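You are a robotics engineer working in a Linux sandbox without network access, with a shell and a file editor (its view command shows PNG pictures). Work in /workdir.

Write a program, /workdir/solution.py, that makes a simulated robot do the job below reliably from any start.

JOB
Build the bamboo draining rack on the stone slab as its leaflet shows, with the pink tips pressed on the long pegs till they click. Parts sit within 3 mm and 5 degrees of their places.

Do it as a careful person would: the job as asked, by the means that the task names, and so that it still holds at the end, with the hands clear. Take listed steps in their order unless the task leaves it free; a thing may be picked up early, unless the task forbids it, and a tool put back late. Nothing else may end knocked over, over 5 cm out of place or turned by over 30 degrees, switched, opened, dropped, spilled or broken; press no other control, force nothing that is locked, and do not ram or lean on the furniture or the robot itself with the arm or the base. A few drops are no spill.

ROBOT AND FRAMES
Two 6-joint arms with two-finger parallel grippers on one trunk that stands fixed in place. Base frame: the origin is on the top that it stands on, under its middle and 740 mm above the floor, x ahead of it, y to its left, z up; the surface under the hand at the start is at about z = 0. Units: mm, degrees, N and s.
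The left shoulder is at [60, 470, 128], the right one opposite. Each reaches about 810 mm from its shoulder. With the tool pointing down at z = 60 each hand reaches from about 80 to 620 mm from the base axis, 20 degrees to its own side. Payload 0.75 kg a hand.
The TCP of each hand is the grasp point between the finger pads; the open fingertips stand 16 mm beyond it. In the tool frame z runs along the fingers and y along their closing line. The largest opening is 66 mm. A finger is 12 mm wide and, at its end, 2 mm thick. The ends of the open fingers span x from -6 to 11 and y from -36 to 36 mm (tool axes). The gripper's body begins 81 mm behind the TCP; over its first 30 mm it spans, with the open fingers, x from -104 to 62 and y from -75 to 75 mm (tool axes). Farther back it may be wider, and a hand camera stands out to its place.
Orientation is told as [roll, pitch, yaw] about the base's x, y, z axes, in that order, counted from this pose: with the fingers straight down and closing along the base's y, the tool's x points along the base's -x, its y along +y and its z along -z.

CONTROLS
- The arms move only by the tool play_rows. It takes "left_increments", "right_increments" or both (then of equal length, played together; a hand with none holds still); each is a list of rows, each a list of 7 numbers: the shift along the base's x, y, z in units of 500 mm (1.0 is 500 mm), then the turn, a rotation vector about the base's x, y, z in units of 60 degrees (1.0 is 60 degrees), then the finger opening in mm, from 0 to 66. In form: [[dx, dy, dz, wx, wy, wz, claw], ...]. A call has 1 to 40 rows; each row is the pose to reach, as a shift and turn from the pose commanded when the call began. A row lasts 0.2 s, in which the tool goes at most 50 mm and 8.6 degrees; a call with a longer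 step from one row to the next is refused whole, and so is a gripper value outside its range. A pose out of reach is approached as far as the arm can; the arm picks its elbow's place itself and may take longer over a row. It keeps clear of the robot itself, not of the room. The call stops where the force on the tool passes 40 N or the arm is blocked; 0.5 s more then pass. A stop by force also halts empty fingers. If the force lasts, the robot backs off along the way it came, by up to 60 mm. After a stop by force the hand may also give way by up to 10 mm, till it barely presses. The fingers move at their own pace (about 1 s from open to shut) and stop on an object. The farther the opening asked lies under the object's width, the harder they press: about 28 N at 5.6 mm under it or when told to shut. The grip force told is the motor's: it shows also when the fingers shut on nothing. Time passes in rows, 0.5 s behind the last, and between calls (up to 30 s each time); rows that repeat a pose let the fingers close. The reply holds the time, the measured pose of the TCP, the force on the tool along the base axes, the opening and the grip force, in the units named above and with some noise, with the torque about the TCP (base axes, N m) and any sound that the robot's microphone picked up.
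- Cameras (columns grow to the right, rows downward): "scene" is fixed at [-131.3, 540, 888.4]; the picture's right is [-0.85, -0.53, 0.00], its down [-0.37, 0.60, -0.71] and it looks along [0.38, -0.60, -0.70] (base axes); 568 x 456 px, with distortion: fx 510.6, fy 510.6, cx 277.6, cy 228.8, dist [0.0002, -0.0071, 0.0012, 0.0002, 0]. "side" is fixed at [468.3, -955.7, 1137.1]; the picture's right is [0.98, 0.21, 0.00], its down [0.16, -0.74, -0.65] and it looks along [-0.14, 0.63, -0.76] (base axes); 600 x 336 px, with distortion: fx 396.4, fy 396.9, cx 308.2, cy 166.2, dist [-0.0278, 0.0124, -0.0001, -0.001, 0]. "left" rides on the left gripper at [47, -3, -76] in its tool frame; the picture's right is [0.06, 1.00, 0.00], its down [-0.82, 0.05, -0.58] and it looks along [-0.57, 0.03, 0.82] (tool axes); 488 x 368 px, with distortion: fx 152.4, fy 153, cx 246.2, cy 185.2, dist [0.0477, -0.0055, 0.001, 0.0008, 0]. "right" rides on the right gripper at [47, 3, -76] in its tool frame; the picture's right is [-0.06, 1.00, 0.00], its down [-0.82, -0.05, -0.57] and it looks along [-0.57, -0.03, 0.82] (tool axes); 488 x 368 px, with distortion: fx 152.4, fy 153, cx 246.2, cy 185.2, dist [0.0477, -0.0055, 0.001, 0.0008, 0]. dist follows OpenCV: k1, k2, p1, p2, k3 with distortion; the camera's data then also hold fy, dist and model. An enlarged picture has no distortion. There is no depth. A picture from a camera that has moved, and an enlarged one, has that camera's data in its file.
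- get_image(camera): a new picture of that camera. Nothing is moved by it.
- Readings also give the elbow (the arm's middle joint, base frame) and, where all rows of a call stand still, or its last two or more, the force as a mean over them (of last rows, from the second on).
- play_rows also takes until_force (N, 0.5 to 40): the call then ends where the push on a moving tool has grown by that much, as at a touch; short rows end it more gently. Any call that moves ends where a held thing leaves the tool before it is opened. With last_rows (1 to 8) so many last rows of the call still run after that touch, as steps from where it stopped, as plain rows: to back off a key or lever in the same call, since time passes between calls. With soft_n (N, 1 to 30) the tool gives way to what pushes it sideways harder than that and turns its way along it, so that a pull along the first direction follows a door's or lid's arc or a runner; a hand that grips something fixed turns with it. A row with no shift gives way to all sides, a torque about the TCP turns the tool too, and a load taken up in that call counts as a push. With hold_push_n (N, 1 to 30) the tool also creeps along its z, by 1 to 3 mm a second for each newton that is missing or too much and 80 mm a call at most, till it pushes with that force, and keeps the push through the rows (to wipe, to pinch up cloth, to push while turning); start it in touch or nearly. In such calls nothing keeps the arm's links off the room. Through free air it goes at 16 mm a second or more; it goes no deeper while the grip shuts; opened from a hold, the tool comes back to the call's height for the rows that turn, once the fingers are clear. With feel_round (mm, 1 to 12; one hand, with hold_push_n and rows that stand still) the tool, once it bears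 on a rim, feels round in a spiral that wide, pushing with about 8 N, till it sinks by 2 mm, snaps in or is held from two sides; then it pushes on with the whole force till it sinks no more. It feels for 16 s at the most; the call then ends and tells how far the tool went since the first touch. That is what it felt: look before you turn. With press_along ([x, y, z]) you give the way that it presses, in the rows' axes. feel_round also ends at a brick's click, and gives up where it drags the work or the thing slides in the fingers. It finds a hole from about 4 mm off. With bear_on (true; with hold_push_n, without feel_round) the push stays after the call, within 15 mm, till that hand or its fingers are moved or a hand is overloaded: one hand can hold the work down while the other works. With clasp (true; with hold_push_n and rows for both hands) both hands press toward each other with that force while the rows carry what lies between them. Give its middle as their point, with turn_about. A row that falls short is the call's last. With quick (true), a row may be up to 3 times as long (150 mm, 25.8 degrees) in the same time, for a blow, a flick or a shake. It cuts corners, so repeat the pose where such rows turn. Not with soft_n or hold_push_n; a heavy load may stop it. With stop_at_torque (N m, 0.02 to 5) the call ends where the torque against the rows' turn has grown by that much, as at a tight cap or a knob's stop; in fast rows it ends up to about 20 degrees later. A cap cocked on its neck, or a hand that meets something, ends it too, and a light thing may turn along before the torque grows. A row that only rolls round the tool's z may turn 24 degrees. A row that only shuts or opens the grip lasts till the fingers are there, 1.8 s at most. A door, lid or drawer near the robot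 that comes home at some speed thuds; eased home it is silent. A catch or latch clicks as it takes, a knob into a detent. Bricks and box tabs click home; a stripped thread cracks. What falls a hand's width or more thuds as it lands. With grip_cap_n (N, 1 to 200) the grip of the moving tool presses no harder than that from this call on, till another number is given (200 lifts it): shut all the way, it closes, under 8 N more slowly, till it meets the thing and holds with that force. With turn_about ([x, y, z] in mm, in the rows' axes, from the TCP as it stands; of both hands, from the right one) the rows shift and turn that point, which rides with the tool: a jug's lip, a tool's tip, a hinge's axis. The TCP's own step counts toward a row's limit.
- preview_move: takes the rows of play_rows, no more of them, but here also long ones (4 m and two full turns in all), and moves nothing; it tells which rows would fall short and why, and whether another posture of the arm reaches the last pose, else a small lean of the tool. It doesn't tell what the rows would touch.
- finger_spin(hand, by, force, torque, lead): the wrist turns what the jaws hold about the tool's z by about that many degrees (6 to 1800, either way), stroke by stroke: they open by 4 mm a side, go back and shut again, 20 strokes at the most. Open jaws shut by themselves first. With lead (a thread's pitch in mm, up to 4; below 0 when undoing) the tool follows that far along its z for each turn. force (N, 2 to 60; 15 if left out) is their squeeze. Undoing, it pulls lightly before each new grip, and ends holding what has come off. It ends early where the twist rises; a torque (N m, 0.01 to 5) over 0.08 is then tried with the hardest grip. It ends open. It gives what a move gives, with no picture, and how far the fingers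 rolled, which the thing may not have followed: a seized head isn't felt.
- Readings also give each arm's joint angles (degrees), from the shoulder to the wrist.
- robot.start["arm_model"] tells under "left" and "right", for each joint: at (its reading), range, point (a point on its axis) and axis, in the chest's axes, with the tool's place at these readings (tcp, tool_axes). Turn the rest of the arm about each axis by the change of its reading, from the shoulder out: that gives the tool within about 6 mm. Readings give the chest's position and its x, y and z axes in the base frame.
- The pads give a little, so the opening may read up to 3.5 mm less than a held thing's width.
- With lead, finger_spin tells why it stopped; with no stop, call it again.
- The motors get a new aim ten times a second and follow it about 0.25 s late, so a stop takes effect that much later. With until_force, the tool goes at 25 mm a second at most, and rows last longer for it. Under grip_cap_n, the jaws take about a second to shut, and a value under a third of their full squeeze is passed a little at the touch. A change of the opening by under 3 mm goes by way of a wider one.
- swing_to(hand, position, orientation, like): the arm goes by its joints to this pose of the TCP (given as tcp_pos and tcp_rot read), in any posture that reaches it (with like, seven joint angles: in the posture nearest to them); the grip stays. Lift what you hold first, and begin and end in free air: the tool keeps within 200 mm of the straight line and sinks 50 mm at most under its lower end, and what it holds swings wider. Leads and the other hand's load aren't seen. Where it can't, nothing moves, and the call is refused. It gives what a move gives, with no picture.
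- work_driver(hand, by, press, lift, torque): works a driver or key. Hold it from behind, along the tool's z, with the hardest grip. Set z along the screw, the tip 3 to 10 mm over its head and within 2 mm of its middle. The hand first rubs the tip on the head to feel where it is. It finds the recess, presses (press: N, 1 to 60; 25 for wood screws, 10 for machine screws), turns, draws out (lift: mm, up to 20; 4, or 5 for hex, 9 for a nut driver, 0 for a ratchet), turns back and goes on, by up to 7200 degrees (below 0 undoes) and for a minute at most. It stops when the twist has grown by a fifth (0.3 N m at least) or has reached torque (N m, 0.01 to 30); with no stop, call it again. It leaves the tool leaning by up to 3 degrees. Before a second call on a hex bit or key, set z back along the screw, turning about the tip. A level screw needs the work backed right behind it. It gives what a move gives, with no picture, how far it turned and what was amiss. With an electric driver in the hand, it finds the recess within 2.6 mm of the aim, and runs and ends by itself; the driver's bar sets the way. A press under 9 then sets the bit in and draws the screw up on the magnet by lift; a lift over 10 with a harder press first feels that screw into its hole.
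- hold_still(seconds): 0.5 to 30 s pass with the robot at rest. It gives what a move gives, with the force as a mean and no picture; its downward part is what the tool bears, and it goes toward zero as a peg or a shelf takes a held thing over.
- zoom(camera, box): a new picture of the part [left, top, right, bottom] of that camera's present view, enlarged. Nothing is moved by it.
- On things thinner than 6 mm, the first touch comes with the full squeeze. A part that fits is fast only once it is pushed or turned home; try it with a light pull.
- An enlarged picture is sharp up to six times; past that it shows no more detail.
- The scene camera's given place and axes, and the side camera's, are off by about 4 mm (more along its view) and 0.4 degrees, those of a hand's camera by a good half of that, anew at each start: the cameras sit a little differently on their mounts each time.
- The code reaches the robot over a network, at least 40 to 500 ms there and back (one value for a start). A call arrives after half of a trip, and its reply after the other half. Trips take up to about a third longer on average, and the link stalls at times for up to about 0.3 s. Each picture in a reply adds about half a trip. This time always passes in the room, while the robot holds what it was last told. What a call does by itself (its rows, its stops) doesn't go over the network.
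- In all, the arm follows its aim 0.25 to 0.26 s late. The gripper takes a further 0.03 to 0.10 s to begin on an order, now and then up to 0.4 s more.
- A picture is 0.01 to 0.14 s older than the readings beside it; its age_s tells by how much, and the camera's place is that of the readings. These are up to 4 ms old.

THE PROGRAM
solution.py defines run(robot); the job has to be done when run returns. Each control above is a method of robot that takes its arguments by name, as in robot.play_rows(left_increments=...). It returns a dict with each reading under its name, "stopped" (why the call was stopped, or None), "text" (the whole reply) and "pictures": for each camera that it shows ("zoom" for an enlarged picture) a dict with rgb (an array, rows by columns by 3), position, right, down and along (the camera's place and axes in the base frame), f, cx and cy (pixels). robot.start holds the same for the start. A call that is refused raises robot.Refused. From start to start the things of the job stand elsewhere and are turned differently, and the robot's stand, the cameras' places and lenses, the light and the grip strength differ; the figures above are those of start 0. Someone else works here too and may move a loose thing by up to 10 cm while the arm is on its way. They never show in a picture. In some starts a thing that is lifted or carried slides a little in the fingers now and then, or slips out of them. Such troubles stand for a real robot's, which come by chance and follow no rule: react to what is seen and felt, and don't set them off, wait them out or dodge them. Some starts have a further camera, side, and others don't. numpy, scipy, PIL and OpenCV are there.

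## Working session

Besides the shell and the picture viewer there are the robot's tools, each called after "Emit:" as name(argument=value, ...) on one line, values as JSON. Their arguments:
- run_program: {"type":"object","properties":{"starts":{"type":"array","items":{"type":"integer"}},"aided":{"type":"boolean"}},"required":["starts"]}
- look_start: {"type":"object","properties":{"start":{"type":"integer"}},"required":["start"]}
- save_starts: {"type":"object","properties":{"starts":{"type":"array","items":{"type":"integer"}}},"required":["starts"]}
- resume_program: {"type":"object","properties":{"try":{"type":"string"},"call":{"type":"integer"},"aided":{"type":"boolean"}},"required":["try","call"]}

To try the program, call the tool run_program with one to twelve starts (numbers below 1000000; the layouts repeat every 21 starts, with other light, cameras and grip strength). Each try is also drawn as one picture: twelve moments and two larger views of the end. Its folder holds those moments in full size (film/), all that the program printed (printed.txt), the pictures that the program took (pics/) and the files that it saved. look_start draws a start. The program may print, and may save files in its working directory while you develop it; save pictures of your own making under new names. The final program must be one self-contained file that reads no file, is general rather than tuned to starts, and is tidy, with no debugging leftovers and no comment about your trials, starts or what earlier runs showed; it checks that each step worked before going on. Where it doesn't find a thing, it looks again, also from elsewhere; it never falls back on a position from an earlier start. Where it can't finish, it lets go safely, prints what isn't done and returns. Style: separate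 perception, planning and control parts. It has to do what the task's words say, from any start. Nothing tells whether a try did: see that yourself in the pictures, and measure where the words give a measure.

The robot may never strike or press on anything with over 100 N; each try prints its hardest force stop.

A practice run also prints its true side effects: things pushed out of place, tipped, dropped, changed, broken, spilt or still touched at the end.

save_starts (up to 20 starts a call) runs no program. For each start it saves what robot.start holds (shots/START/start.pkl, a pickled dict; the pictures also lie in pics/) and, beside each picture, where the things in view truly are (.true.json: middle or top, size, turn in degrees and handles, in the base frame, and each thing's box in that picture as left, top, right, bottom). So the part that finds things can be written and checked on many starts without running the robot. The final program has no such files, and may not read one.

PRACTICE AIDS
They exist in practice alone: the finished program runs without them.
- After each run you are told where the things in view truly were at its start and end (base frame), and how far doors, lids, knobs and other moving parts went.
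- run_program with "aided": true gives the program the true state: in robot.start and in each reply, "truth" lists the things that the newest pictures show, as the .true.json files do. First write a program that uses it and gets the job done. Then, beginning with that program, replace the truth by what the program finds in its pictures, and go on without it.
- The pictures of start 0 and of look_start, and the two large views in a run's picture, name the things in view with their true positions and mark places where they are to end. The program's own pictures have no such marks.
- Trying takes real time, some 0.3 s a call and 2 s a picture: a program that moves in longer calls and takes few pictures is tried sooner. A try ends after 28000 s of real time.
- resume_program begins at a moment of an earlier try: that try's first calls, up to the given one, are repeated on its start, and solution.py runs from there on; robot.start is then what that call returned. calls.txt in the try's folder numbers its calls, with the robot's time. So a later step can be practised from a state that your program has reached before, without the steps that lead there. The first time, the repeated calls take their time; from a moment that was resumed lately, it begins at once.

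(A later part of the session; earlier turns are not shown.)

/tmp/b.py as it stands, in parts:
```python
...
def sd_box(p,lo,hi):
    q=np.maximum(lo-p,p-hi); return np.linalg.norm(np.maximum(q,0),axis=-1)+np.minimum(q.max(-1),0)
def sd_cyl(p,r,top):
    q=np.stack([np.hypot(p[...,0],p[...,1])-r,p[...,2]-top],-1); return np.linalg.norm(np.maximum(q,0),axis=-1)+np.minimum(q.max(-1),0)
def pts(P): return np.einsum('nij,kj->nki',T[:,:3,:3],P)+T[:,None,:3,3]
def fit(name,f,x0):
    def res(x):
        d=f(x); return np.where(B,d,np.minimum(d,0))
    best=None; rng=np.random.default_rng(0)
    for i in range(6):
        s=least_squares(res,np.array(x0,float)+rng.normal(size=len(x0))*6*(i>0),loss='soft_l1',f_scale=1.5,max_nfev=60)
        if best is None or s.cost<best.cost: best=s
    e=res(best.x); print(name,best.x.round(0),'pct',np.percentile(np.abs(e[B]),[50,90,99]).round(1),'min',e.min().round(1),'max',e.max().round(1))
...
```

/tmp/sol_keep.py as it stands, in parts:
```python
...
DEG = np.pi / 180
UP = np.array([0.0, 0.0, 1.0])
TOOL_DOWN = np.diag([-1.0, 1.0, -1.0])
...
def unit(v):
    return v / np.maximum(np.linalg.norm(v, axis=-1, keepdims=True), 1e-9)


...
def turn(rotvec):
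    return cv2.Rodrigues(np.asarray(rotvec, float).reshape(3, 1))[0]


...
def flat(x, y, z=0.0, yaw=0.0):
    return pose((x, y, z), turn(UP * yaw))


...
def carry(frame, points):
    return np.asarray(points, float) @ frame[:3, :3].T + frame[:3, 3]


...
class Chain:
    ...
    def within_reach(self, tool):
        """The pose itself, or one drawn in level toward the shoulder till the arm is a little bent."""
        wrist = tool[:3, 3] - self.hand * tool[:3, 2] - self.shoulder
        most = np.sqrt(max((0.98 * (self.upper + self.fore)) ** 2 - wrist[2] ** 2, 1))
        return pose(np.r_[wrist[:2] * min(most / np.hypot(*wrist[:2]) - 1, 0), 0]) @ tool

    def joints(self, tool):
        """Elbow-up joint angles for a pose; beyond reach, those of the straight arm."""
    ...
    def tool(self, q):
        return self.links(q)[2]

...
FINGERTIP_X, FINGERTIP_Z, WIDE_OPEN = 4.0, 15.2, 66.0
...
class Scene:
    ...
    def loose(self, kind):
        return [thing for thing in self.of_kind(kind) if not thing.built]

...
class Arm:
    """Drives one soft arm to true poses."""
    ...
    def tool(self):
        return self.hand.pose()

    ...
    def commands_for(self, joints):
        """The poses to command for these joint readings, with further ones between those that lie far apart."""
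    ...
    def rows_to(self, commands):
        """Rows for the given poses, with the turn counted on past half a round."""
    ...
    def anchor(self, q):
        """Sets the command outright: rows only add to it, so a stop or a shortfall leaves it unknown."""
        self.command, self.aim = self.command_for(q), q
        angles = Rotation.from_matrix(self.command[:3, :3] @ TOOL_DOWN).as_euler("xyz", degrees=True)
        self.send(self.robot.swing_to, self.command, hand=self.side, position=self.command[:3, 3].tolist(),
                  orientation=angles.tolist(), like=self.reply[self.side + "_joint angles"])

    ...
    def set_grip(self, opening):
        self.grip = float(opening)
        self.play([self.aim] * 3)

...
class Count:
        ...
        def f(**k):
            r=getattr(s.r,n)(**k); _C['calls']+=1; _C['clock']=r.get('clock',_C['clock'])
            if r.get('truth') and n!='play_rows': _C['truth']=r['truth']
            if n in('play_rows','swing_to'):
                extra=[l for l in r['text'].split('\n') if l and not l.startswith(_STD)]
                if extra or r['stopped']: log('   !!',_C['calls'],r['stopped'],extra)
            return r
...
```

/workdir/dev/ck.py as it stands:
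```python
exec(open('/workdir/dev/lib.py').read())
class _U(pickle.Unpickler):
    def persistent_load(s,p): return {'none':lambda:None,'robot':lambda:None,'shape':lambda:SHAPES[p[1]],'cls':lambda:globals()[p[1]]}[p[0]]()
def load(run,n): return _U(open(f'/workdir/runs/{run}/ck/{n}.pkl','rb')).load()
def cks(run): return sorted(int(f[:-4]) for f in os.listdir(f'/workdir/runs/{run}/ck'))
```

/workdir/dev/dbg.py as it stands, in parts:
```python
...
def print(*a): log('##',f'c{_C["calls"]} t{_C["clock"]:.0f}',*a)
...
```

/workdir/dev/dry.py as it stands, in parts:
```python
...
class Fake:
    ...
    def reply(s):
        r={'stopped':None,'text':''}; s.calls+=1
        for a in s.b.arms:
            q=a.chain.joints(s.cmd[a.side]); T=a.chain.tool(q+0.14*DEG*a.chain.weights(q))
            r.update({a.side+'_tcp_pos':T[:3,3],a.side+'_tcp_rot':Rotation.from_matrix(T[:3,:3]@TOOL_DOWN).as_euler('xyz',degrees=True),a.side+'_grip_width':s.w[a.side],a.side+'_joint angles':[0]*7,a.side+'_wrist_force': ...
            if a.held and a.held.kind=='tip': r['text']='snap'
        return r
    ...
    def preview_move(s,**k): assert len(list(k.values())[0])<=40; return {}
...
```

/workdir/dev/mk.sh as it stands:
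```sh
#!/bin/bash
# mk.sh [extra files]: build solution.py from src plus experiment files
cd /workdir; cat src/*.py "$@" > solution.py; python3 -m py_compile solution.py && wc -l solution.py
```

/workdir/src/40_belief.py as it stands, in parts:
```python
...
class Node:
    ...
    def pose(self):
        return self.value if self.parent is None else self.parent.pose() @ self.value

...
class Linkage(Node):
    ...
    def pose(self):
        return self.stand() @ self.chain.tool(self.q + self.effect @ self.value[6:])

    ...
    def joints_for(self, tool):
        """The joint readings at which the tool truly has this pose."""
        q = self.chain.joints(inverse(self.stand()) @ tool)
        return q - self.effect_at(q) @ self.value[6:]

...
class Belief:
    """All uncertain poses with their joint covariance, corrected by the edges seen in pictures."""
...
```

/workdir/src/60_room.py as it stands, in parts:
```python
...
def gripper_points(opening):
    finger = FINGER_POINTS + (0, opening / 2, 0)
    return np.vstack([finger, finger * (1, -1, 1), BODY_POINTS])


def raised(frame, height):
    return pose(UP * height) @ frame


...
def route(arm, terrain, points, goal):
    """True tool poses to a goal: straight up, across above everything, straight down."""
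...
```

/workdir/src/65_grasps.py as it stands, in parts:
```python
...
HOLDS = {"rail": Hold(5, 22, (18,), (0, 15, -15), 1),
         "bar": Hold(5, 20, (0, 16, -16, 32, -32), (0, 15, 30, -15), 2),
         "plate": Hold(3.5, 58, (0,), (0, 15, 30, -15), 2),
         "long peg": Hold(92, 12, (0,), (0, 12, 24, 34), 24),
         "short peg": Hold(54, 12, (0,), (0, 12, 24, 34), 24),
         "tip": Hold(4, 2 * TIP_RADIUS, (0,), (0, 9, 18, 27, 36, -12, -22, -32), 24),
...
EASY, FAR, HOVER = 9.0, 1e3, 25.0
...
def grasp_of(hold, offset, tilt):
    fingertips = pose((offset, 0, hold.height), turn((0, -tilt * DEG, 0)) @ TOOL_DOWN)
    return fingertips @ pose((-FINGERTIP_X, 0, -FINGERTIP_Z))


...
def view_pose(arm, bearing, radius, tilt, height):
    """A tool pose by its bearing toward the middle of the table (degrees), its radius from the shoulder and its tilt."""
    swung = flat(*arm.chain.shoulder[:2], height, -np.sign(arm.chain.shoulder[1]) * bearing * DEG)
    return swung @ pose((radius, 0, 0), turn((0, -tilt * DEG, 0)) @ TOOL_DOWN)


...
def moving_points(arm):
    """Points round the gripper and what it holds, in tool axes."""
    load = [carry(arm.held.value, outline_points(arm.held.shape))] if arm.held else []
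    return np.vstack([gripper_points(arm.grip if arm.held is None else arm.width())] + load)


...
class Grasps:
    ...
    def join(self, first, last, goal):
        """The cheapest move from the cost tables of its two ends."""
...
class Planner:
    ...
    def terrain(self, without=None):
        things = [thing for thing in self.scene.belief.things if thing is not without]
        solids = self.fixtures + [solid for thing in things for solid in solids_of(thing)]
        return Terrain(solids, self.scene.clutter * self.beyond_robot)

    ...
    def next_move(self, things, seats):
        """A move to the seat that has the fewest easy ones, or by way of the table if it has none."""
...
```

```bash
cd /workdir && cat > /tmp/c.py <<'E'
exec(open('/tmp/b.py').read())
def sph(x,sd):
    x=np.reshape(x,(-1,4)); P=np.vstack([x[:,:3],x[:,:3]*(1,-1,1)]); r=np.r_[x[:,3],x[:,3]]
    return (sd(pts(P))-r).min(1)
fit('sph3/cyl',lambda x:sph(x[2:],lambda p:sd_cyl(p,x[0],x[1])),[100,80, 0,25,0,15, 0,35,-40,20, 0,55,-85,25])
fit('sph4/cyl',lambda x:sph(x[2:],lambda p:sd_cyl(p,x[0],x[1])),[100,80, 0,25,0,15, 0,35,-40,20, 0,55,-85,25,-80,0,-100,25])
def cap(x,sd):
    out=[]
    for a in np.reshape(x,(-1,7)):
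        P=a[:3]+zs*(a[3:6]-a[:3]); out.append(sd(pts(np.vstack([P,P*(1,-1,1)]))).min(1)-a[6])
    return np.min(out,0)
fit('cap1/cyl',lambda x:cap(x[2:],lambda p:sd_cyl(p,x[0],x[1])),[100,80, 0,25,5,0,45,-70,15])
fit('cap2/cyl',lambda x:cap(x[2:],lambda p:sd_cyl(p,x[0],x[1])),[100,80, 0,25,5,0,45,-70,15,0,55,-85,-80,0,-100,25])
fit('cap2/box',lambda x:cap(x[3:],lambda p:sd_box(p,np.array([-150,-x[1],-100]),np.array([x[0],x[1],x[2]]))),[100,100,80, 0,25,5,0,45,-70,15,0,55,-85,-80,0,-100,25])
E
python3 /tmp/c.py
```

```text
sph3/cyl [ 109.   85.    2.   13.    2.   18.    1.   15.  -36.   34.    3.   66. -133.   62.] pct [ 2.2  5.5 12.2] min -11.9 max 21.5
sph4/cyl [ 109.   85.    2.   13.    2.   18.    1.   15.  -36.   34.    3.   66. -133.   62.  -69.   26. -117.  -11.] pct [ 2.2  5.5 12.2] min -11.9 max 21.5
cap1/cyl [112.  84.   2.   4.  -6.  -0.  26. -46.  26.] pct [ 2.6  6.4 12.9] min -12.5 max 19.4
cap2/cyl [ 114.   86.    2.    3.   -7.   -0.   21.  -40.   25.    3.   62. -139.  -32.  -25. -192.   65.] pct [ 2.6  6.  11.3] min -10.3 max 19.5
cap2/box [ 118.  112.  102.    3.   25.    8.    3.   75. -128.   -8.    8.   75.  -76. -101.  -20.  -62.  -12.] pct [ 2.9  8.8 20. ] min -19.8 max 26.5
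```

```bash
cd /workdir && cat > /tmp/c.py <<'E'
exec(open('/workdir/dev/ck.py').read())
print(cks('023_start3')[-16:])
b=load('023_start3',989)
seats=[s for s in b.seats['tip'] if s.part is None]
m=b.planner.next_move(b.scene.loose('tip'),seats); arm=m.arm; hold=HOLDS['tip']
print(arm.chain.limits/DEG, arm.linkage.q/DEG, arm.tool()[:3,3], arm.grip)
goal=raised(m.thing.pose()@m.grasp,m.thing.shape.high[2]-hold.height+HOVER)
print('goal',goal[:3,3],arm.joints_for(goal)/DEG)
for t in route(arm,b.planner.terrain(),moving_points(arm),goal): print(t[:3,3],arm.joints_for(t)/DEG)
print(arm.reply['text'])
E
python3 /tmp/c.py
```

```text
[993, 998, 1003, 1008, 1013, 1018, 1023, 1028, 1033, 1038, 1043, 1048, 1073, 1099, 1125, 1149]Traceback (most recent call last):
  File "/tmp/c.py", line 3, in <module>
    b=load('023_start3',989)
  File "<string>", line 4, in load
FileNotFoundError: [Errno 2] No such file or directory: '/workdir/runs/023_start3/ck/989.pkl'
```

```bash
cd /workdir && sed -i 's/,989)/,993)/' /tmp/c.py && python3 /tmp/c.py
```

```text
[993, 998, 1003, 1008, 1013, 1018, 1023, 1028, 1033, 1038, 1043, 1048, 1073, 1099, 1125, 1149]
[[-175.    175.  ]
 [-182.77   -8.77]
 [  -9.22  166.78]
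 [-175.    175.  ]
 [-105.04  125.96]
 [-174.95  175.05]] [ 29.74 -93.6  127.13  -8.35  86.27 -13.01] [ 188.19 -432.05   96.19] 37.0
goal [ 186.8  -434.08   54.27] [ 29.36 -87.06 131.22  -8.61  76.36 -11.71]
[ 188.19 -432.05  102.19] [ 29.74 -94.37 126.47  -8.34  87.69 -13.21]
[ 188.19 -432.05  112.19] [ 29.73 -95.57 125.31  -8.34  90.02 -13.56]
[ 188.19 -432.05  128.19] [ 29.73 -97.28 123.34  -8.37  93.67 -14.09]
[ 188.19 -432.05  151.19] [ 29.72 -99.32 120.26  -8.46  98.74 -14.85]
[ 188.19 -432.05  181.19] [  29.71 -101.28  115.82   -8.67  105.07  -15.82]
[ 188.19 -432.05  181.98] [  29.71 -101.32  115.7    -8.67  105.24  -15.85]
[ 188.19 -432.05  181.98] [  29.71 -101.32  115.7    -8.67  105.24  -15.85]
[ 188.44 -432.67  181.98] [  29.51 -101.1   115.64   -8.75  105.39  -15.98]
[ 186.8  -434.08  181.98] [  29.31 -101.29  115.9    -8.75  105.63  -16.13]
[ 186.8  -434.08  181.98] [  29.31 -101.29  115.9    -8.75  105.63  -16.13]
[ 186.8  -434.08  174.27] [  29.31 -100.86  117.08   -8.68  104.03  -15.88]
[ 186.8  -434.08  139.27] [ 29.33 -98.25 122.07  -8.46  96.52 -14.72]
[ 186.8  -434.08  109.27] [ 29.34 -95.12 125.81  -8.4   89.71 -13.71]
[ 186.8  -434.08   86.27] [ 29.35 -92.13 128.32  -8.43  84.26 -12.91]
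[ 186.8  -434.08   70.27] [ 29.35 -89.72 129.86  -8.5   80.35 -12.32]
[ 186.8  -434.08   60.27] [ 29.36 -88.09 130.73  -8.57  77.87 -11.95]
[ 186.8  -434.08   54.27] [ 29.36 -87.06 131.22  -8.61  76.36 -11.71]
clock: 1538.1
left_tcp_pos: [311.4, 407.3, 278.4]
left_tcp_rot: [1.9, 0.7, -15.7]
left_wrist_force: [-0.2, -0.6, 0.2]
left_torque: [-0.02, 0.02, -0.01]
left_grip_width: 65.9
left_grasp_force: 0.1
left_joint angles: [15.5, -17.8, 0.0, 98.9, -1.9, 99.6, -0.6]
left_elbow: [27.6, 478.2, 431.7]
right_tcp_pos: [189.6, -429.4, 96.0]
right_tcp_rot: [-0.4, 30.8, 45.4]
right_wrist_force: [-0.5, -1.4, 0.1]
right_torque: [-0.03, -0.05, 0.05]
right_grip_width: 36.9
right_grasp_force: 0.1
right_joint angles: [29.7, -14.8, 0.0, 138.4, -8.3, 86.3, -13.0]
right_elbow: [42.8, -480.0, 431.4]
chest position: [-0.0, -0.1, 127.9]
chest axes: [[1.0, 0.0, 0.0], [0.0, 1.0, 0.0], [0.0, 0.0, 1.0]]
```

```bash
cd /workdir && cat > /tmp/c.py <<'E'
exec(open('/workdir/dev/lib.py').read())
D=pickle.load(open('/tmp/D.pkl','rb'))
rows=[]
for g,h,b in D:
    t=pose((-60,470,0))@g; tip=carry(t,[FINGERTIP_X,0,FINGERTIP_Z]); r=np.hypot(*tip[:2])
    d=t[:3,:3].T@unit(np.r_[-tip[:2],0])
    if r<135: rows.append((b,r,np.arctan2(tip[1],tip[0])/DEG,d,h,np.arccos(-t[2,2])/DEG))
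for b,r,be,d,h,ti in sorted(rows,key=lambda x:x[:2]):
    if not b: print(f'free r {r:.0f} bear {be:.0f} tilt {ti:.0f}',d.round(2))
print(len(rows))
for b,r,be,d,h,ti in sorted(rows,key=lambda x:x[:2]):
    if b and abs(d[1])<.3: print(f'blocked r {r:.0f} bear {be:.0f} tilt {ti:.0f} h {h:.0f}',d.round(2))
E
python3 /tmp/c.py; ls dev/cache | head -30; cat dev/dry.py
```

```text
free r 127 bear 85 tilt 12 [0.98 0.06 0.21]
free r 129 bear 91 tilt 40 [0.76 0.1  0.64]
free r 129 bear -3 tilt 32 [0.82 0.25 0.51]
free r 129 bear 3 tilt 22 [0.88 0.32 0.35]
free r 130 bear 62 tilt 40 [0.34 0.9  0.29]
free r 130 bear 89 tilt 32 [ 0.84 -0.11  0.53]
free r 130 bear 92 tilt 22 [0.9  0.23 0.36]
free r 132 bear 53 tilt 18 [-0.84 -0.46  0.27]
138
blocked r 110 bear 55 tilt 40 h 82 [0.76 0.14 0.64]
blocked r 112 bear -9 tilt 40 h 83 [0.75 0.19 0.63]
blocked r 114 bear 38 tilt 22 h 81 [0.92 0.07 0.37]
blocked r 119 bear 101 tilt 12 h 87 [0.94 0.26 0.2 ]
blocked r 124 bear 27 tilt 9 h 81 [-0.96  0.25  0.15]
blocked r 126 bear 110 tilt 0 h 75 [0.96 0.27 0.  ]
blocked r 126 bear 0 tilt 12 h 30 [ 0.94 -0.28  0.2 ]
blocked r 128 bear 42 tilt 12 h 17 [ 0.96 -0.19  0.2 ]
0.pkl
1.pkl
10.pkl
11.pkl
12.pkl
13.pkl
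14.pkl
15.pkl
16.pkl
17.pkl
18.pkl
19.pkl
2.pkl
3.pkl
4.pkl
5.pkl
6.pkl
7.pkl
8.pkl
9.pkl
exec(open('/workdir/dev/lib.py').read())
def layout(k):
    f=f'/workdir/dev/cache/{k}.pkl'
    if not os.path.exists(f):
        Vs=[]; st={}
        def each(B,arm,pic):
            sc=st.setdefault('s',Scene(B)); v=sc.view(arm.eye,pic); Vs.append(v); sc.discover(LARGE,[v])
        B,arms,cal=replay(k,each); sc=st['s']; sc.review(Vs)
        for kind in SMALL:
            for fr in find(kind,Vs,WORKTOP)[:COUNTS[kind]]: B.add(Thing(kind,fr),spread([2,2,.01],.01))
        eyes=[Eye(arms['right'].robot,B,n) for n in ('scene','side') if n in arms['right'].robot.start['pictures']]
        H=carve(Vs+[sc.view(e,e.wide) for e in eyes],B.things)
        pickle.dump(([(t.kind,t.value,B.things.index(t.parent) if t.parent else None) for t in B.things],H),open(f,'wb'))
    return pickle.load(open(f,'rb'))
class Fake:
    class Refused(Exception): pass
    def __init__(s,k):
        s.start=pickle.load(open(f'/workdir/shots/{k}/start.pkl','rb')); s.cmd={a:reading(s.start,a) for a in('left','right')}; s.w={'left':66,'right':66}; s.rows=0; s.calls=0; s.worst=[]
    def reply(s):
        r={'stopped':None,'text':''}; s.calls+=1
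        for a in s.b.arms:
            q=a.chain.joints(s.cmd[a.side]); T=a.chain.tool(q+0.14*DEG*a.chain.weights(q))
            r.update({a.side+'_tcp_pos':T[:3,3],a.side+'_tcp_rot':Rotation.from_matrix(T[:3,:3]@TOOL_DOWN).as_euler('xyz',degrees=True),a.side+'_grip_width':s.w[a.side],a.side+'_joint angles':[0]*7,a.side+'_wrist_force':[0,0,0]})
            if a.held and a.held.kind=='tip': r['text']='snap'
        return r
    def play_rows(s,**k):
        (n,rows),=k.items(); side=n.split('_')[0]; c=s.cmd[side]; last=c; arm=[a for a in s.b.arms if a.side==side][0]; assert len(rows)<=40
        for r in rows:
            T=pose(c[:3,3]+np.array(r[:3])*500,turn(np.array(r[3:6])*60*DEG)@c[:3,:3]); d=to_twist(inverse(last)@T); last=T
            if np.linalg.norm(d[:3])>50 or np.linalg.norm(d[3:])>8.6*DEG: raise s.Refused(str(d))
            q=arm.chain.joints(T)
            if arm.chain.stretch(T)>.99 or arm.chain.margin(q)<0 or abs(q[4])<8*DEG: s.worst.append(f'{s.tag}:s{arm.chain.stretch(T):.3f} m{arm.chain.margin(q)/DEG:.0f} w{q[4]/DEG:.0f}')
        s.cmd[side]=T; s.rows+=len(rows); s.w[side]=rows[-1][6] or s.width-1; return s.reply()
    def swing_to(s,hand,position,orientation,like): s.cmd[hand]=reading({'a_tcp_pos':position,'a_tcp_rot':orientation},'a'); return s.reply()
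    def preview_move(s,**k): assert len(list(k.values())[0])<=40; return {}
Scene.look=lambda s,eye,points=None:{t:.9 for t in s.belief.things}
_pick,_place,_route=Builder.pick,Builder.place,route
def pick(b,m): r.width=HOLDS[m.thing.kind].width; r.tag=m.thing.kind; _pick(b,m)
def place(b,m):
    out.append(f'{m.thing.kind[0] if m.thing.kind!=place.k else ""}{":" if m.thing.kind!=place.k else ""}{m.arm.side[0]}{"~"*(m.seat.base is None)}{m.cost:.0f}t{np.arccos(-m.grasp[2,2])/DEG:.0f}'); place.k=m.thing.kind; _place(b,m)
def route(arm,terrain,points,goal):
    ts=_route(arm,terrain,points,goal); d=[terrain.depths(carry(t,points))[0] for t in ts]; top=max(t[2,3] for t in ts)
    bad=[x for x,t in zip(d,ts) if x>-3 and min(np.linalg.norm(t[:2,3]-e[:2,3]) for e in (ts[0],goal))>3]
    if bad: r.worst.append(f'{r.tag}:hit{max(bad):.0f}')
    return ts
Builder.pick,Builder.place=pick,place
for k in map(int,sys.argv[1:]):
    r=Fake(k); b=r.b=Builder(r); B=b.belief; things,b.scene.clutter=layout(k); out=[]; place.k=None; t0=time.time()
    for kind,v,p in things: B.add(Thing(kind,v,None if p is None else B.things[p]),spread(1,1))
    b.build()
    print(k,' '.join(out),f'{time.time()-t0:.0f}s rows{r.rows} calls{r.calls}',r.worst[:4])
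```

```bash
cd /workdir && python3 - <<'E'
import pickle,numpy as np
for k in range(20):
    th,H=pickle.load(open(f'dev/cache/{k}.pkl','rb')); out=[]
    for kind,v,p in th:
        T=v if p is None else th[p][1]@v
        d=T[:2,3]-(60,-470); r=np.hypot(*d)
        if r<175: out.append(f'{kind}:r{r:.0f}b{np.degrees(np.arctan2(d[1],d[0])):.0f}')
        d=T[:2,3]-(60,470); r=np.hypot(*d)
        if r<175: out.append(f'L{kind}:r{r:.0f}')
    print(k,out)
E
```

```text
0 ['short peg:r156b31']
1 ['short peg:r167b28']
2 []
3 ['tip:r121b13']
4 ['short peg:r160b36']
5 ['tip:r145b8']
6 []
7 []
8 []
9 ['long peg:r171b54', 'short peg:r143b41', 'tip:r131b16']
10 ['tip:r145b-12']
11 ['long peg:r172b43', 'short peg:r149b29', 'tip:r117b81']
12 ['tip:r140b69']
13 ['short peg:r155b43']
14 []
15 ['tip:r116b84']
16 ['tip:r161b86']
17 ['short peg:r169b27']
18 []
19 []
```

```bash
cd /workdir && cat > dev/x9.py <<'E'
import pickle
def run(robot):
    arm=Arm(robot,Belief(),'right'); arm.grip=37; out=[]
    arm.anchor(arm.joints_for(view_pose(arm,40,260,0,120))); arm.set_grip(37)
    def probe(b,yaw,tilt,lean,op,z):
        arm.grip=op
        ts=[flat(60,-470,0,b*DEG)@pose((r,0,z),turn((0,tilt*DEG,0))@turn((lean*DEG,0,0))@turn(UP*yaw*DEG)@TOOL_DOWN)@pose((-FINGERTIP_X,0,-FINGERTIP_Z)) for r in np.r_[220,190,np.arange(160,99,-2)]]
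        first=arm.commands_for([arm.chain.joints(ts[0])]); first=first[::-(len(first)//6+1)][::-1]
        try: t=robot.preview_move(right_increments=arm.rows_to(first+ts)).get('right hand would fall short')
        except robot.Refused as e: t='refused '+str(e)
        out.append(((b,yaw,tilt,lean,op,z),len(first),t))
    for b in (13,83):
        for yaw in (0,165,90):
            for tilt in (-15,0,15,30,45,60):
                for op in (0,22,37): probe(b,yaw,tilt,0,op,4)
    for b in (-10,0,30,45,60,75,90,105): probe(b,0,15,0,24,4)
    for z in (0,10,20,30,40,50,60,70,80,90): probe(45,0,0,0,24,z)
    for lean in (20,40):
        for yaw in (0,30,60,90): probe(45,yaw,0,lean,24,4)
    arm.set_grip(22)
    for tilt in (0,15,30,45): probe(13,0,tilt,0,22,4)
    arm.grip=37
    g=flat(179,-442,0,45*DEG)@grasp_of(HOLDS['tip'],0,-32)
    over = arm.chain.within_reach(raised(g, 100))
    commands = arm.commands_for([arm.joints_for(over), arm.joints_for(raised(g, -3))])
    rows=arm.rows_to(commands[::-(len(commands) // 20 + 1)][::-1])
    print(len(rows),robot.preview_move(right_increments=rows).get('right hand would fall short'))
    pickle.dump(out,open('p.pkl','wb'))
E
dev/mk.sh dev/x9.py
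```

```text
2158 solution.py
```

Emit:
run_program(starts=[3], aided=true)

```text
start 3: the program ran to its end; ended at 24 s after 142 calls; force stops 0; side effects: none; picture: runs/026_start3/film.png
truly, at the start (base frame, mm): drip slab middle [141.0, -187.0, 11.0], turned -165.0 degrees; notched rail middle [387.0, -15.0, 19.0], turned -92.0 degrees; notched rail middle [482.0, -127.0, 19.0], turned -91.0 degrees; cross bar middle [231.0, 112.0, 10.0], turned -177.0 degrees; cross bar middle [274.0, 168.0, 10.0], turned -3.0 degrees; cross bar middle [331.0, 45.0, 10.0], turned -1.0 degrees; cross bar middle [141.0, 38.0, 10.0], turned 165.0 degrees; long peg middle [319.0, -347.0, 69.0], turned -92.0 degrees; long peg middle [360.0, -349.0, 69.0], turned -92.0 degrees; long peg middle [401.0, -350.0, 69.0], turned -92.0 degrees; long peg middle [442.0, -351.0, 69.0], turned -92.0 degrees; short peg middle [317.0, -391.0, 46.0], turned -92.0 degrees; short peg middle [358.0, -393.0, 46.0], turned -92.0 degrees; short peg middle [399.0, -394.0, 46.0], turned -92.0 degrees; short peg middle [440.0, -395.0, 46.0], turned -92.0 degrees; cup plate middle [460.0, 129.0, 7.0], turned 5.0 degrees
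truly, at the end (base frame, mm): drip slab middle [141.0, -187.0, 11.0], turned -165.0 degrees; notched rail middle [387.0, -15.0, 19.0], turned -92.0 degrees; notched rail middle [482.0, -127.0, 19.0], turned -91.0 degrees; cross bar middle [231.0, 112.0, 10.0], turned -177.0 degrees; cross bar middle [274.0, 168.0, 10.0], turned -3.0 degrees; cross bar middle [331.0, 45.0, 10.0], turned -1.0 degrees; cross bar middle [141.0, 38.0, 10.0], turned 165.0 degrees; long peg middle [319.0, -347.0, 69.0], turned -92.0 degrees; long peg middle [360.0, -349.0, 69.0], turned -92.0 degrees; long peg middle [401.0, -350.0, 69.0], turned -92.0 degrees; long peg middle [442.0, -351.0, 69.0], turned -92.0 degrees; short peg middle [317.0, -391.0, 46.0], turned -92.0 degrees; short peg middle [358.0, -393.0, 46.0], turned -92.0 degrees; short peg middle [399.0, -394.0, 46.0], turned -92.0 degrees; short peg middle [440.0, -395.0, 46.0], turned -92.0 degrees; cup plate middle [460.0, 129.0, 7.0], turned 5.0 degrees
8 None
```

```bash
cd /workdir && cat > /tmp/p.py <<'E'
import pickle,re,sys,numpy as np
R=np.r_[220,190,np.arange(160,99,-2)]
line=[]
for k,n,t in pickle.load(open(sys.argv[1]+'/p.pkl','rb')):
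    if not t: s='free'
    elif t.startswith('ref'): s='ref'
    else:
        rows=[int(x) for x in re.findall(r'\d+',t.split('(')[0])]; why=t.split('(')[1].split(':')[1].split(';')[0]
        i=rows[0]-n-1; s=f'{R[i] if i>=0 else "lead"}{"" if "body" in why else why[:25]}{"" if rows==list(range(rows[0],n+len(R)+1)) else "*"+str([int(R[r-n-1]) for r in rows if r>n][-1:])}'
    line.append(f'{k}:{s}'.replace(' ',''))
    if len(line)==6: print(' '.join(line)); line=[]
print(' '.join(line))
E
python3 /tmp/p.py runs/026_start3
```

```text
(13,0,-15,0,0,4):190 (13,0,-15,0,22,4):190 (13,0,-15,0,37,4):190 (13,0,0,0,0,4):134 (13,0,0,0,22,4):134 (13,0,0,0,37,4):134
(13,0,15,0,0,4):116 (13,0,15,0,22,4):116 (13,0,15,0,37,4):116 (13,0,30,0,0,4):106 (13,0,30,0,22,4):106 (13,0,30,0,37,4):106
(13,0,45,0,0,4):free (13,0,45,0,22,4):free (13,0,45,0,37,4):free (13,0,60,0,0,4):free (13,0,60,0,22,4):free (13,0,60,0,37,4):free
(13,165,-15,0,0,4):220 (13,165,-15,0,22,4):220 (13,165,-15,0,37,4):220 (13,165,0,0,0,4):160 (13,165,0,0,22,4):160 (13,165,0,0,37,4):160
(13,165,15,0,0,4):124 (13,165,15,0,22,4):124 (13,165,15,0,37,4):124 (13,165,30,0,0,4):108 (13,165,30,0,22,4):108 (13,165,30,0,37,4):108
(13,165,45,0,0,4):100 (13,165,45,0,22,4):100 (13,165,45,0,37,4):100 (13,165,60,0,0,4):free (13,165,60,0,22,4):free (13,165,60,0,37,4):free
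(13,90,-15,0,0,4):190 (13,90,-15,0,22,4):190 (13,90,-15,0,37,4):190 (13,90,0,0,0,4):156 (13,90,0,0,22,4):156 (13,90,0,0,37,4):156
(13,90,15,0,0,4):138 (13,90,15,0,22,4):138 (13,90,15,0,37,4):138 (13,90,30,0,0,4):126 (13,90,30,0,22,4):126 (13,90,30,0,37,4):126
(13,90,45,0,0,4):120 (13,90,45,0,22,4):120 (13,90,45,0,37,4):120 (13,90,60,0,0,4):112 (13,90,60,0,22,4):112 (13,90,60,0,37,4):112
(83,0,-15,0,0,4):160 (83,0,-15,0,22,4):160 (83,0,-15,0,37,4):160 (83,0,0,0,0,4):128 (83,0,0,0,22,4):128 (83,0,0,0,37,4):128
(83,0,15,0,0,4):112 (83,0,15,0,22,4):112 (83,0,15,0,37,4):112 (83,0,30,0,0,4):100 (83,0,30,0,22,4):100 (83,0,30,0,37,4):100
(83,0,45,0,0,4):free (83,0,45,0,22,4):free (83,0,45,0,37,4):free (83,0,60,0,0,4):free (83,0,60,0,22,4):free (83,0,60,0,37,4):free
(83,165,-15,0,0,4):lead (83,165,-15,0,22,4):lead (83,165,-15,0,37,4):lead (83,165,0,0,0,4):160 (83,165,0,0,22,4):160 (83,165,0,0,37,4):160
(83,165,15,0,0,4):122 (83,165,15,0,22,4):122 (83,165,15,0,37,4):122 (83,165,30,0,0,4):106 (83,165,30,0,22,4):106 (83,165,30,0,37,4):106
(83,165,45,0,0,4):free (83,165,45,0,22,4):free (83,165,45,0,37,4):free (83,165,60,0,0,4):free (83,165,60,0,22,4):free (83,165,60,0,37,4):free
(83,90,-15,0,0,4):190 (83,90,-15,0,22,4):190 (83,90,-15,0,37,4):190 (83,90,0,0,0,4):150 (83,90,0,0,22,4):150 (83,90,0,0,37,4):150
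(83,90,15,0,0,4):134 (83,90,15,0,22,4):134 (83,90,15,0,37,4):134 (83,90,30,0,0,4):120 (83,90,30,0,22,4):120 (83,90,30,0,37,4):120
(83,90,45,0,0,4):112 (83,90,45,0,22,4):112 (83,90,45,0,37,4):112 (83,90,60,0,0,4):106 (83,90,60,0,22,4):106 (83,90,60,0,37,4):106
(-10,0,15,0,24,4):118 (0,0,15,0,24,4):114 (30,0,15,0,24,4):116 (45,0,15,0,24,4):118 (60,0,15,0,24,4):116 (75,0,15,0,24,4):110
(90,0,15,0,24,4):114 (105,0,15,0,24,4):114 (45,0,0,0,24,0):136 (45,0,0,0,24,10):136 (45,0,0,0,24,20):134 (45,0,0,0,24,30):126
(45,0,0,0,24,40):124 (45,0,0,0,24,50):122 (45,0,0,0,24,60):122 (45,0,0,0,24,70):120 (45,0,0,0,24,80):118 (45,0,0,0,24,90):free
(45,0,0,20,24,4):158 (45,30,0,20,24,4):154 (45,60,0,20,24,4):160 (45,90,0,20,24,4):160 (45,0,0,40,24,4):150 (45,30,0,40,24,4):154
(45,60,0,40,24,4):156 (45,90,0,40,24,4):160 (13,0,0,0,22,4):134 (13,0,15,0,22,4):116 (13,0,30,0,22,4):106 (13,0,45,0,22,4):free
```

```bash
cd /workdir && cat > /tmp/c.py <<'E'
exec(open('/tmp/b.py').read())
R=np.r_[220,190,np.arange(160,99,-2)]; Ts=list(T); Bs=list(B); n0=len(Ts)
for (b,yaw,tilt,lean,op,z),n,t in pickle.load(open('runs/026_start3/p.pkl','rb')):
    if op not in (22,24): continue
    r=100
    if t:
        i=int(re.findall(r'\d+',t)[0])-n-1
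        if i<3: continue
        r=R[i]+1
    Ts.append(flat(0,0,0,b*DEG)@pose((r,0,z),turn((0,tilt*DEG,0))@turn((lean*DEG,0,0))@turn(UP*yaw*DEG)@TOOL_DOWN)@pose((-FINGERTIP_X,0,-FINGERTIP_Z))); Bs.append(bool(t))
T=np.array(Ts); B=np.array(Bs)
def cyl(p,r,lo,top):
    q=np.stack([np.hypot(p[...,0],p[...,1])-r,np.maximum(p[...,2]-top,lo-p[...,2])],-1); return np.linalg.norm(np.maximum(q,0),axis=-1)+np.minimum(q.max(-1),0)
for op in (0,22,37,50,66):
    G=pts(gripper_points(op))
    fit(f'op{op} disc+post',lambda x:np.minimum(cyl(G,x[0],x[1],x[2]),cyl(G,x[3],0,x[4])).min(1)-x[5],[100,40,75,45,170,10])
E
python3 /tmp/c.py
```

```text
op0 disc+post [ 422. -137.  316. 1398.  453. -226.] pct [0.3 0.9 4.3] min -0.6 max 5.5
op22 disc+post [ 313.  -62.  239.  217.  302. -150.] pct [0.5 1.6 3. ] min -0.9 max 5.6
op37 disc+post [ 257.  -86.  232.  197.  294. -145.] pct [ 1.9  5.1 10.7] min -12.1 max 11.9
op50 disc+post [230.   1. 176. 127. 242. -87.] pct [0.5 1.8 3.7] min -6.7 max 5.6
op66 disc+post [ 283.  -60.  236.  231.  296. -147.] pct [0.4 1.1 3.9] min -0.7 max 5.0
```

```bash
cd /workdir && sed -i '/^for op in/,$d' /tmp/c.py && cp /tmp/c.py /tmp/c0.py && cat >> /tmp/c.py <<'E'
from scipy.optimize import minimize
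def fitb(name,f,x0,lo,hi):
    def res(x):
        d=f(x); return np.where(B,d,np.minimum(d,0))
    best=None; rng=np.random.default_rng(0)
    for i in range(4):
        s=least_squares(res,np.clip(np.array(x0,float)+rng.normal(size=len(x0))*8*(i>0),np.array(lo)+.1,np.array(hi)-.1),bounds=(lo,hi),loss='soft_l1',f_scale=1.5,max_nfev=40)
        if best is None or s.cost<best.cost: best=s
    e=res(best.x); print(name,best.x.round(0),'pct',np.percentile(np.abs(e[B]),[50,90,99]).round(1),'min',e.min().round(1),'max',e.max().round(1), 'radial',np.percentile(np.abs(e[n0:]),[50,90,100]).round(1))
for op in (0,22,37,50,66):
    G=pts(gripper_points(op))
    fitb(f'op{op} disc+post',lambda x:np.minimum(cyl(G,x[0],x[1],x[2]),cyl(G,x[3],0,x[4])).min(1)-x[5],[100,40,75,45,170,10],[60,-20,50,20,100,0],[125,80,100,90,250,25])
E
python3 /tmp/c.py
```

```text
op0 disc+post [125.  80.  87.  30. 165.   1.] pct [ 2.3  4.5 12.8] min -4.3 max 28.9 radial [ 1.3  4.3 28.9]
op22 disc+post [115.  42.  88.  41. 159.   0.] pct [2.4 5.6 8.6] min -11.0 max 7.1 radial [ 2.6  6.9 11. ]
op37 disc+post [112.  44.  87.  36. 165.   0.] pct [ 2.   5.  10.5] min -12.8 max 7.0 radial [ 2.4  6.3 11. ]
op50 disc+post [121.  80.  85.  36. 165.   0.] pct [1.8 4.  7.2] min -6.3 max 10.8 radial [ 1.1  4.1 10.8]
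op66 disc+post [125.  80.  85.  46. 131.   0.] pct [1.8 4.5 7.7] min -4.5 max 7.9 radial [1.1 3.8 7.9]
```

```bash
cd /workdir
cat > /tmp/c.py <<'E'
exec(open('/tmp/c0.py').read())
G=pts(gripper_points(66))
for prof in [((0,104),(70,128),(92,128),(140,56),(175,56),(230,0)),((0,108),(30,108),(72,131),(94,131),(140,62),(175,62),(230,0))]:
    z,r=np.array(prof).T
    d=(np.interp(G[...,2],z,r)-np.hypot(G[...,0],G[...,1])).max(1)
    print('blocked',np.percentile(d[B],[0,2,10,50,90,100]).round(1),'radial',np.percentile(d[n0:][B[n0:]],[0,10,50,90,100]).round(1))
    for tilt in (-12,-22,-32,-40):
        P=gripper_points(66); out=[]
        for h in (0,20,40,60,80,100,130):
            p=carry(flat(116,0,h)@grasp_of(HOLDS['tip'],0,tilt),P); out.append((np.interp(p[:,2],z,r)-np.hypot(p[:,0],p[:,1])).max())
        print(tilt,np.round(out))
E
python3 /tmp/c.py
for s in 3 4 9 10 14 15 16 0 1 11; do echo "-- $s"; grep -a -B2 "setback.*\(isn't where\|made out\)" runs/023_start$s/log.txt | grep -av '^--' | cut -c1-110 | awk 'NR<=6'; done
```

```text
blocked [ 4.8 11.1 20.5 33.6 43.9 58. ] radial [ 4.8 11.1 27.9 47.6 58. ]
-12 [ 39.  13.  13.  13.  12.  -7. -52.]
-22 [ 13.   5.   8.  11.  12.  -9. -54.]
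-32 [ -8.  -3.   4.  10.  11. -11. -56.]
-40 [-10.  -4.   3.  10.  11.  -9. -54.]
blocked [10.8 14.5 23.7 37.9 49.  61. ] radial [10.8 14.6 32.9 51.5 61. ]
-12 [ 45.  16.  16.  16.  15.  -1. -46.]
-22 [ 19.   8.  11.  14.  15.  -3. -48.]
-32 [ -2.  -0.   6.  12.  14.  -5. -50.]
-40 [ -9.  -7.   2.  11.  14.  -3. -48.]
-- 3
    look 159 r f152 0.2s pl9 ba8 ba9 ba0
    look 160 r f429 0.3s ba9 ba1
## c160 t310 setback: the bar isn't where it was
    look 240 r f152 0.2s sl9 ra9 ra9 ba7 ba6 ba9 ba9
    look 241 r f462 0.1s ra9 ra9 ba3 ba7
## c241 t444 setback: the bar can't be made out in the hand
-- 4
    look 235 l f152 0.1s pl0
    look 236 l f465 0.2s pl0
## c236 t486 setback: the plate isn't where it was
    look 609 r f152 0.1s ra9 ra8 ba7 ba6 ho8 L4 L5 L8 L9 S9 S9 ti9
    look 610 r f441 0.2s ra8 ra9 ho9 L4 L7 L9 S9 S9
## c610 t1071 setback: the holder isn't where it was
-- 9
    look 306 l f152 0.3s ra9 ba9 ba6 ba9 ti7
    look 307 l f462 0.1s ba2
## c307 t468 setback: the bar can't be made out in the hand
    look 902 r f152 0.2s sl9 ra8 ra9 ba9 ba9 ba8 ba9 L8 S6 S8 ti9 ti8
    look 903 r f465 0.2s sl9 ra9 ra7 ba3 ba6 S2
## c903 t1437 setback: the short peg can't be made out in the hand
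-- 10
    look 84 r f152 0.1s sl4 ra9 ra9 ba9 ba8
    look 85 r f350 0.1s sl5 ra9 ra9
## c85 t129 setback: the slab isn't where it was
    look 100 r f152 0.1s ra9 ra9 ba9
    look 101 r f354 0.1s ra9 ra9
## c101 t150 setback: the slab isn't where it was
-- 14
    look 696 r f152 0.1s sl9 ra8 ra9 pl9 ba8 ba7 ba9 L4
    look 697 r f463 0.1s sl5 ra9 ba9 ba9 L3
## c697 t890 setback: the long peg can't be made out in the hand
    look 706 r f152 0.1s sl9 ra9 ra9 pl9 ba8 ba9 L5
    look 707 r f463 0.2s sl7 ra9 ra8 ba9 ba9 L2
## c707 t894 setback: the long peg can't be made out in the hand
-- 15
-- 16
-- 0
    look 121 r f152 0.2s ra9 ra9 ba7 ba9 ba0 ba7
    look 122 r f462 0.2s ba0
## c122 t190 setback: the bar isn't where it was
-- 1
    look 78 r f152 0.1s ra8 ra0 ti8
    look 79 r f390 0.3s ra9 ra0
## c79 t125 setback: the rail isn't where it was
-- 11
```

```bash
cd /workdir && cat dev/ov.py; python3 dev/ov.py runs/023_start3 241 runs/023_start9 307 903 runs/023_start14 697 runs/023_start4 610 runs/023_start10 100
```

```text
import sys,cv2,numpy as np
ims=[]
for a in sys.argv[1:]:
    if '_' in a: d=a
    else: ims.append(cv2.imread(f'/workdir/runs/{d}/ov/{int(a):03}.jpg'))
cols=3 if len(ims)>4 or len(ims)==3 else 2
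h=max(i.shape[0] for i in ims);w=max(i.shape[1] for i in ims)
W=np.zeros((h*((len(ims)+cols-1)//cols),w*cols,3),np.uint8)
for j,i in enumerate(ims): W[j//cols*h:j//cols*h+i.shape[0],j%cols*w:j%cols*w+i.shape[1]]=i
if W.shape[1]>1600: W=cv2.resize(W,None,fx=1600/W.shape[1],fy=1600/W.shape[1],interpolation=cv2.INTER_AREA)
cv2.imwrite('/tmp/m.png',W)[ WARN:0@0.014] global loadsave.cpp:275 findDecoder imread_('/workdir/runs/runs/023_start3/ov/241.jpg'): can't open/read file: check file path/integrity
[ WARN:0@0.014] global loadsave.cpp:275 findDecoder imread_('/workdir/runs/runs/023_start9/ov/307.jpg'): can't open/read file: check file path/integrity
[ WARN:0@0.014] global loadsave.cpp:275 findDecoder imread_('/workdir/runs/runs/023_start9/ov/903.jpg'): can't open/read file: check file path/integrity
[ WARN:0@0.014] global loadsave.cpp:275 findDecoder imread_('/workdir/runs/runs/023_start14/ov/697.jpg'): can't open/read file: check file path/integrity
[ WARN:0@0.014] global loadsave.cpp:275 findDecoder imread_('/workdir/runs/runs/023_start4/ov/610.jpg'): can't open/read file: check file path/integrity
[ WARN:0@0.014] global loadsave.cpp:275 findDecoder imread_('/workdir/runs/runs/023_start10/ov/100.jpg'): can't open/read file: check file path/integrity
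Traceback (most recent call last):
  File "/workdir/dev/ov.py", line 7, in <module>
    h=max(i.shape[0] for i in ims);w=max(i.shape[1] for i in ims)
  File "/workdir/dev/ov.py", line 7, in <genexpr>
    h=max(i.shape[0] for i in ims);w=max(i.shape[1] for i in ims)
          ^^^^^^^
AttributeError: 'NoneType' object has no attribute 'shape'
```

View /tmp/m.png

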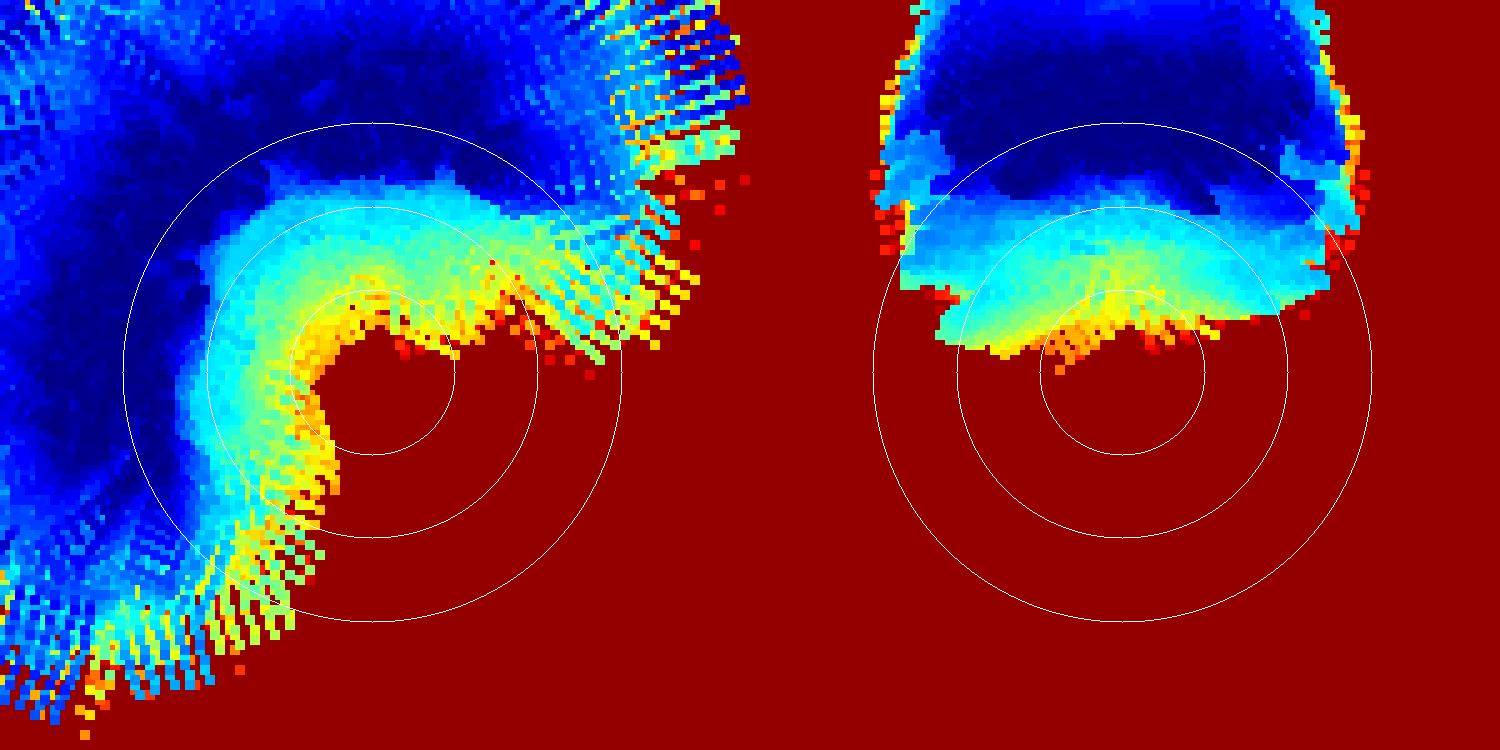

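```bash
cd /workdir && python3 dev/ov.py 023_start3 241 023_start9 307 903 023_start14 697 023_start4 610 023_start10 100
```

```text
(no output)
```

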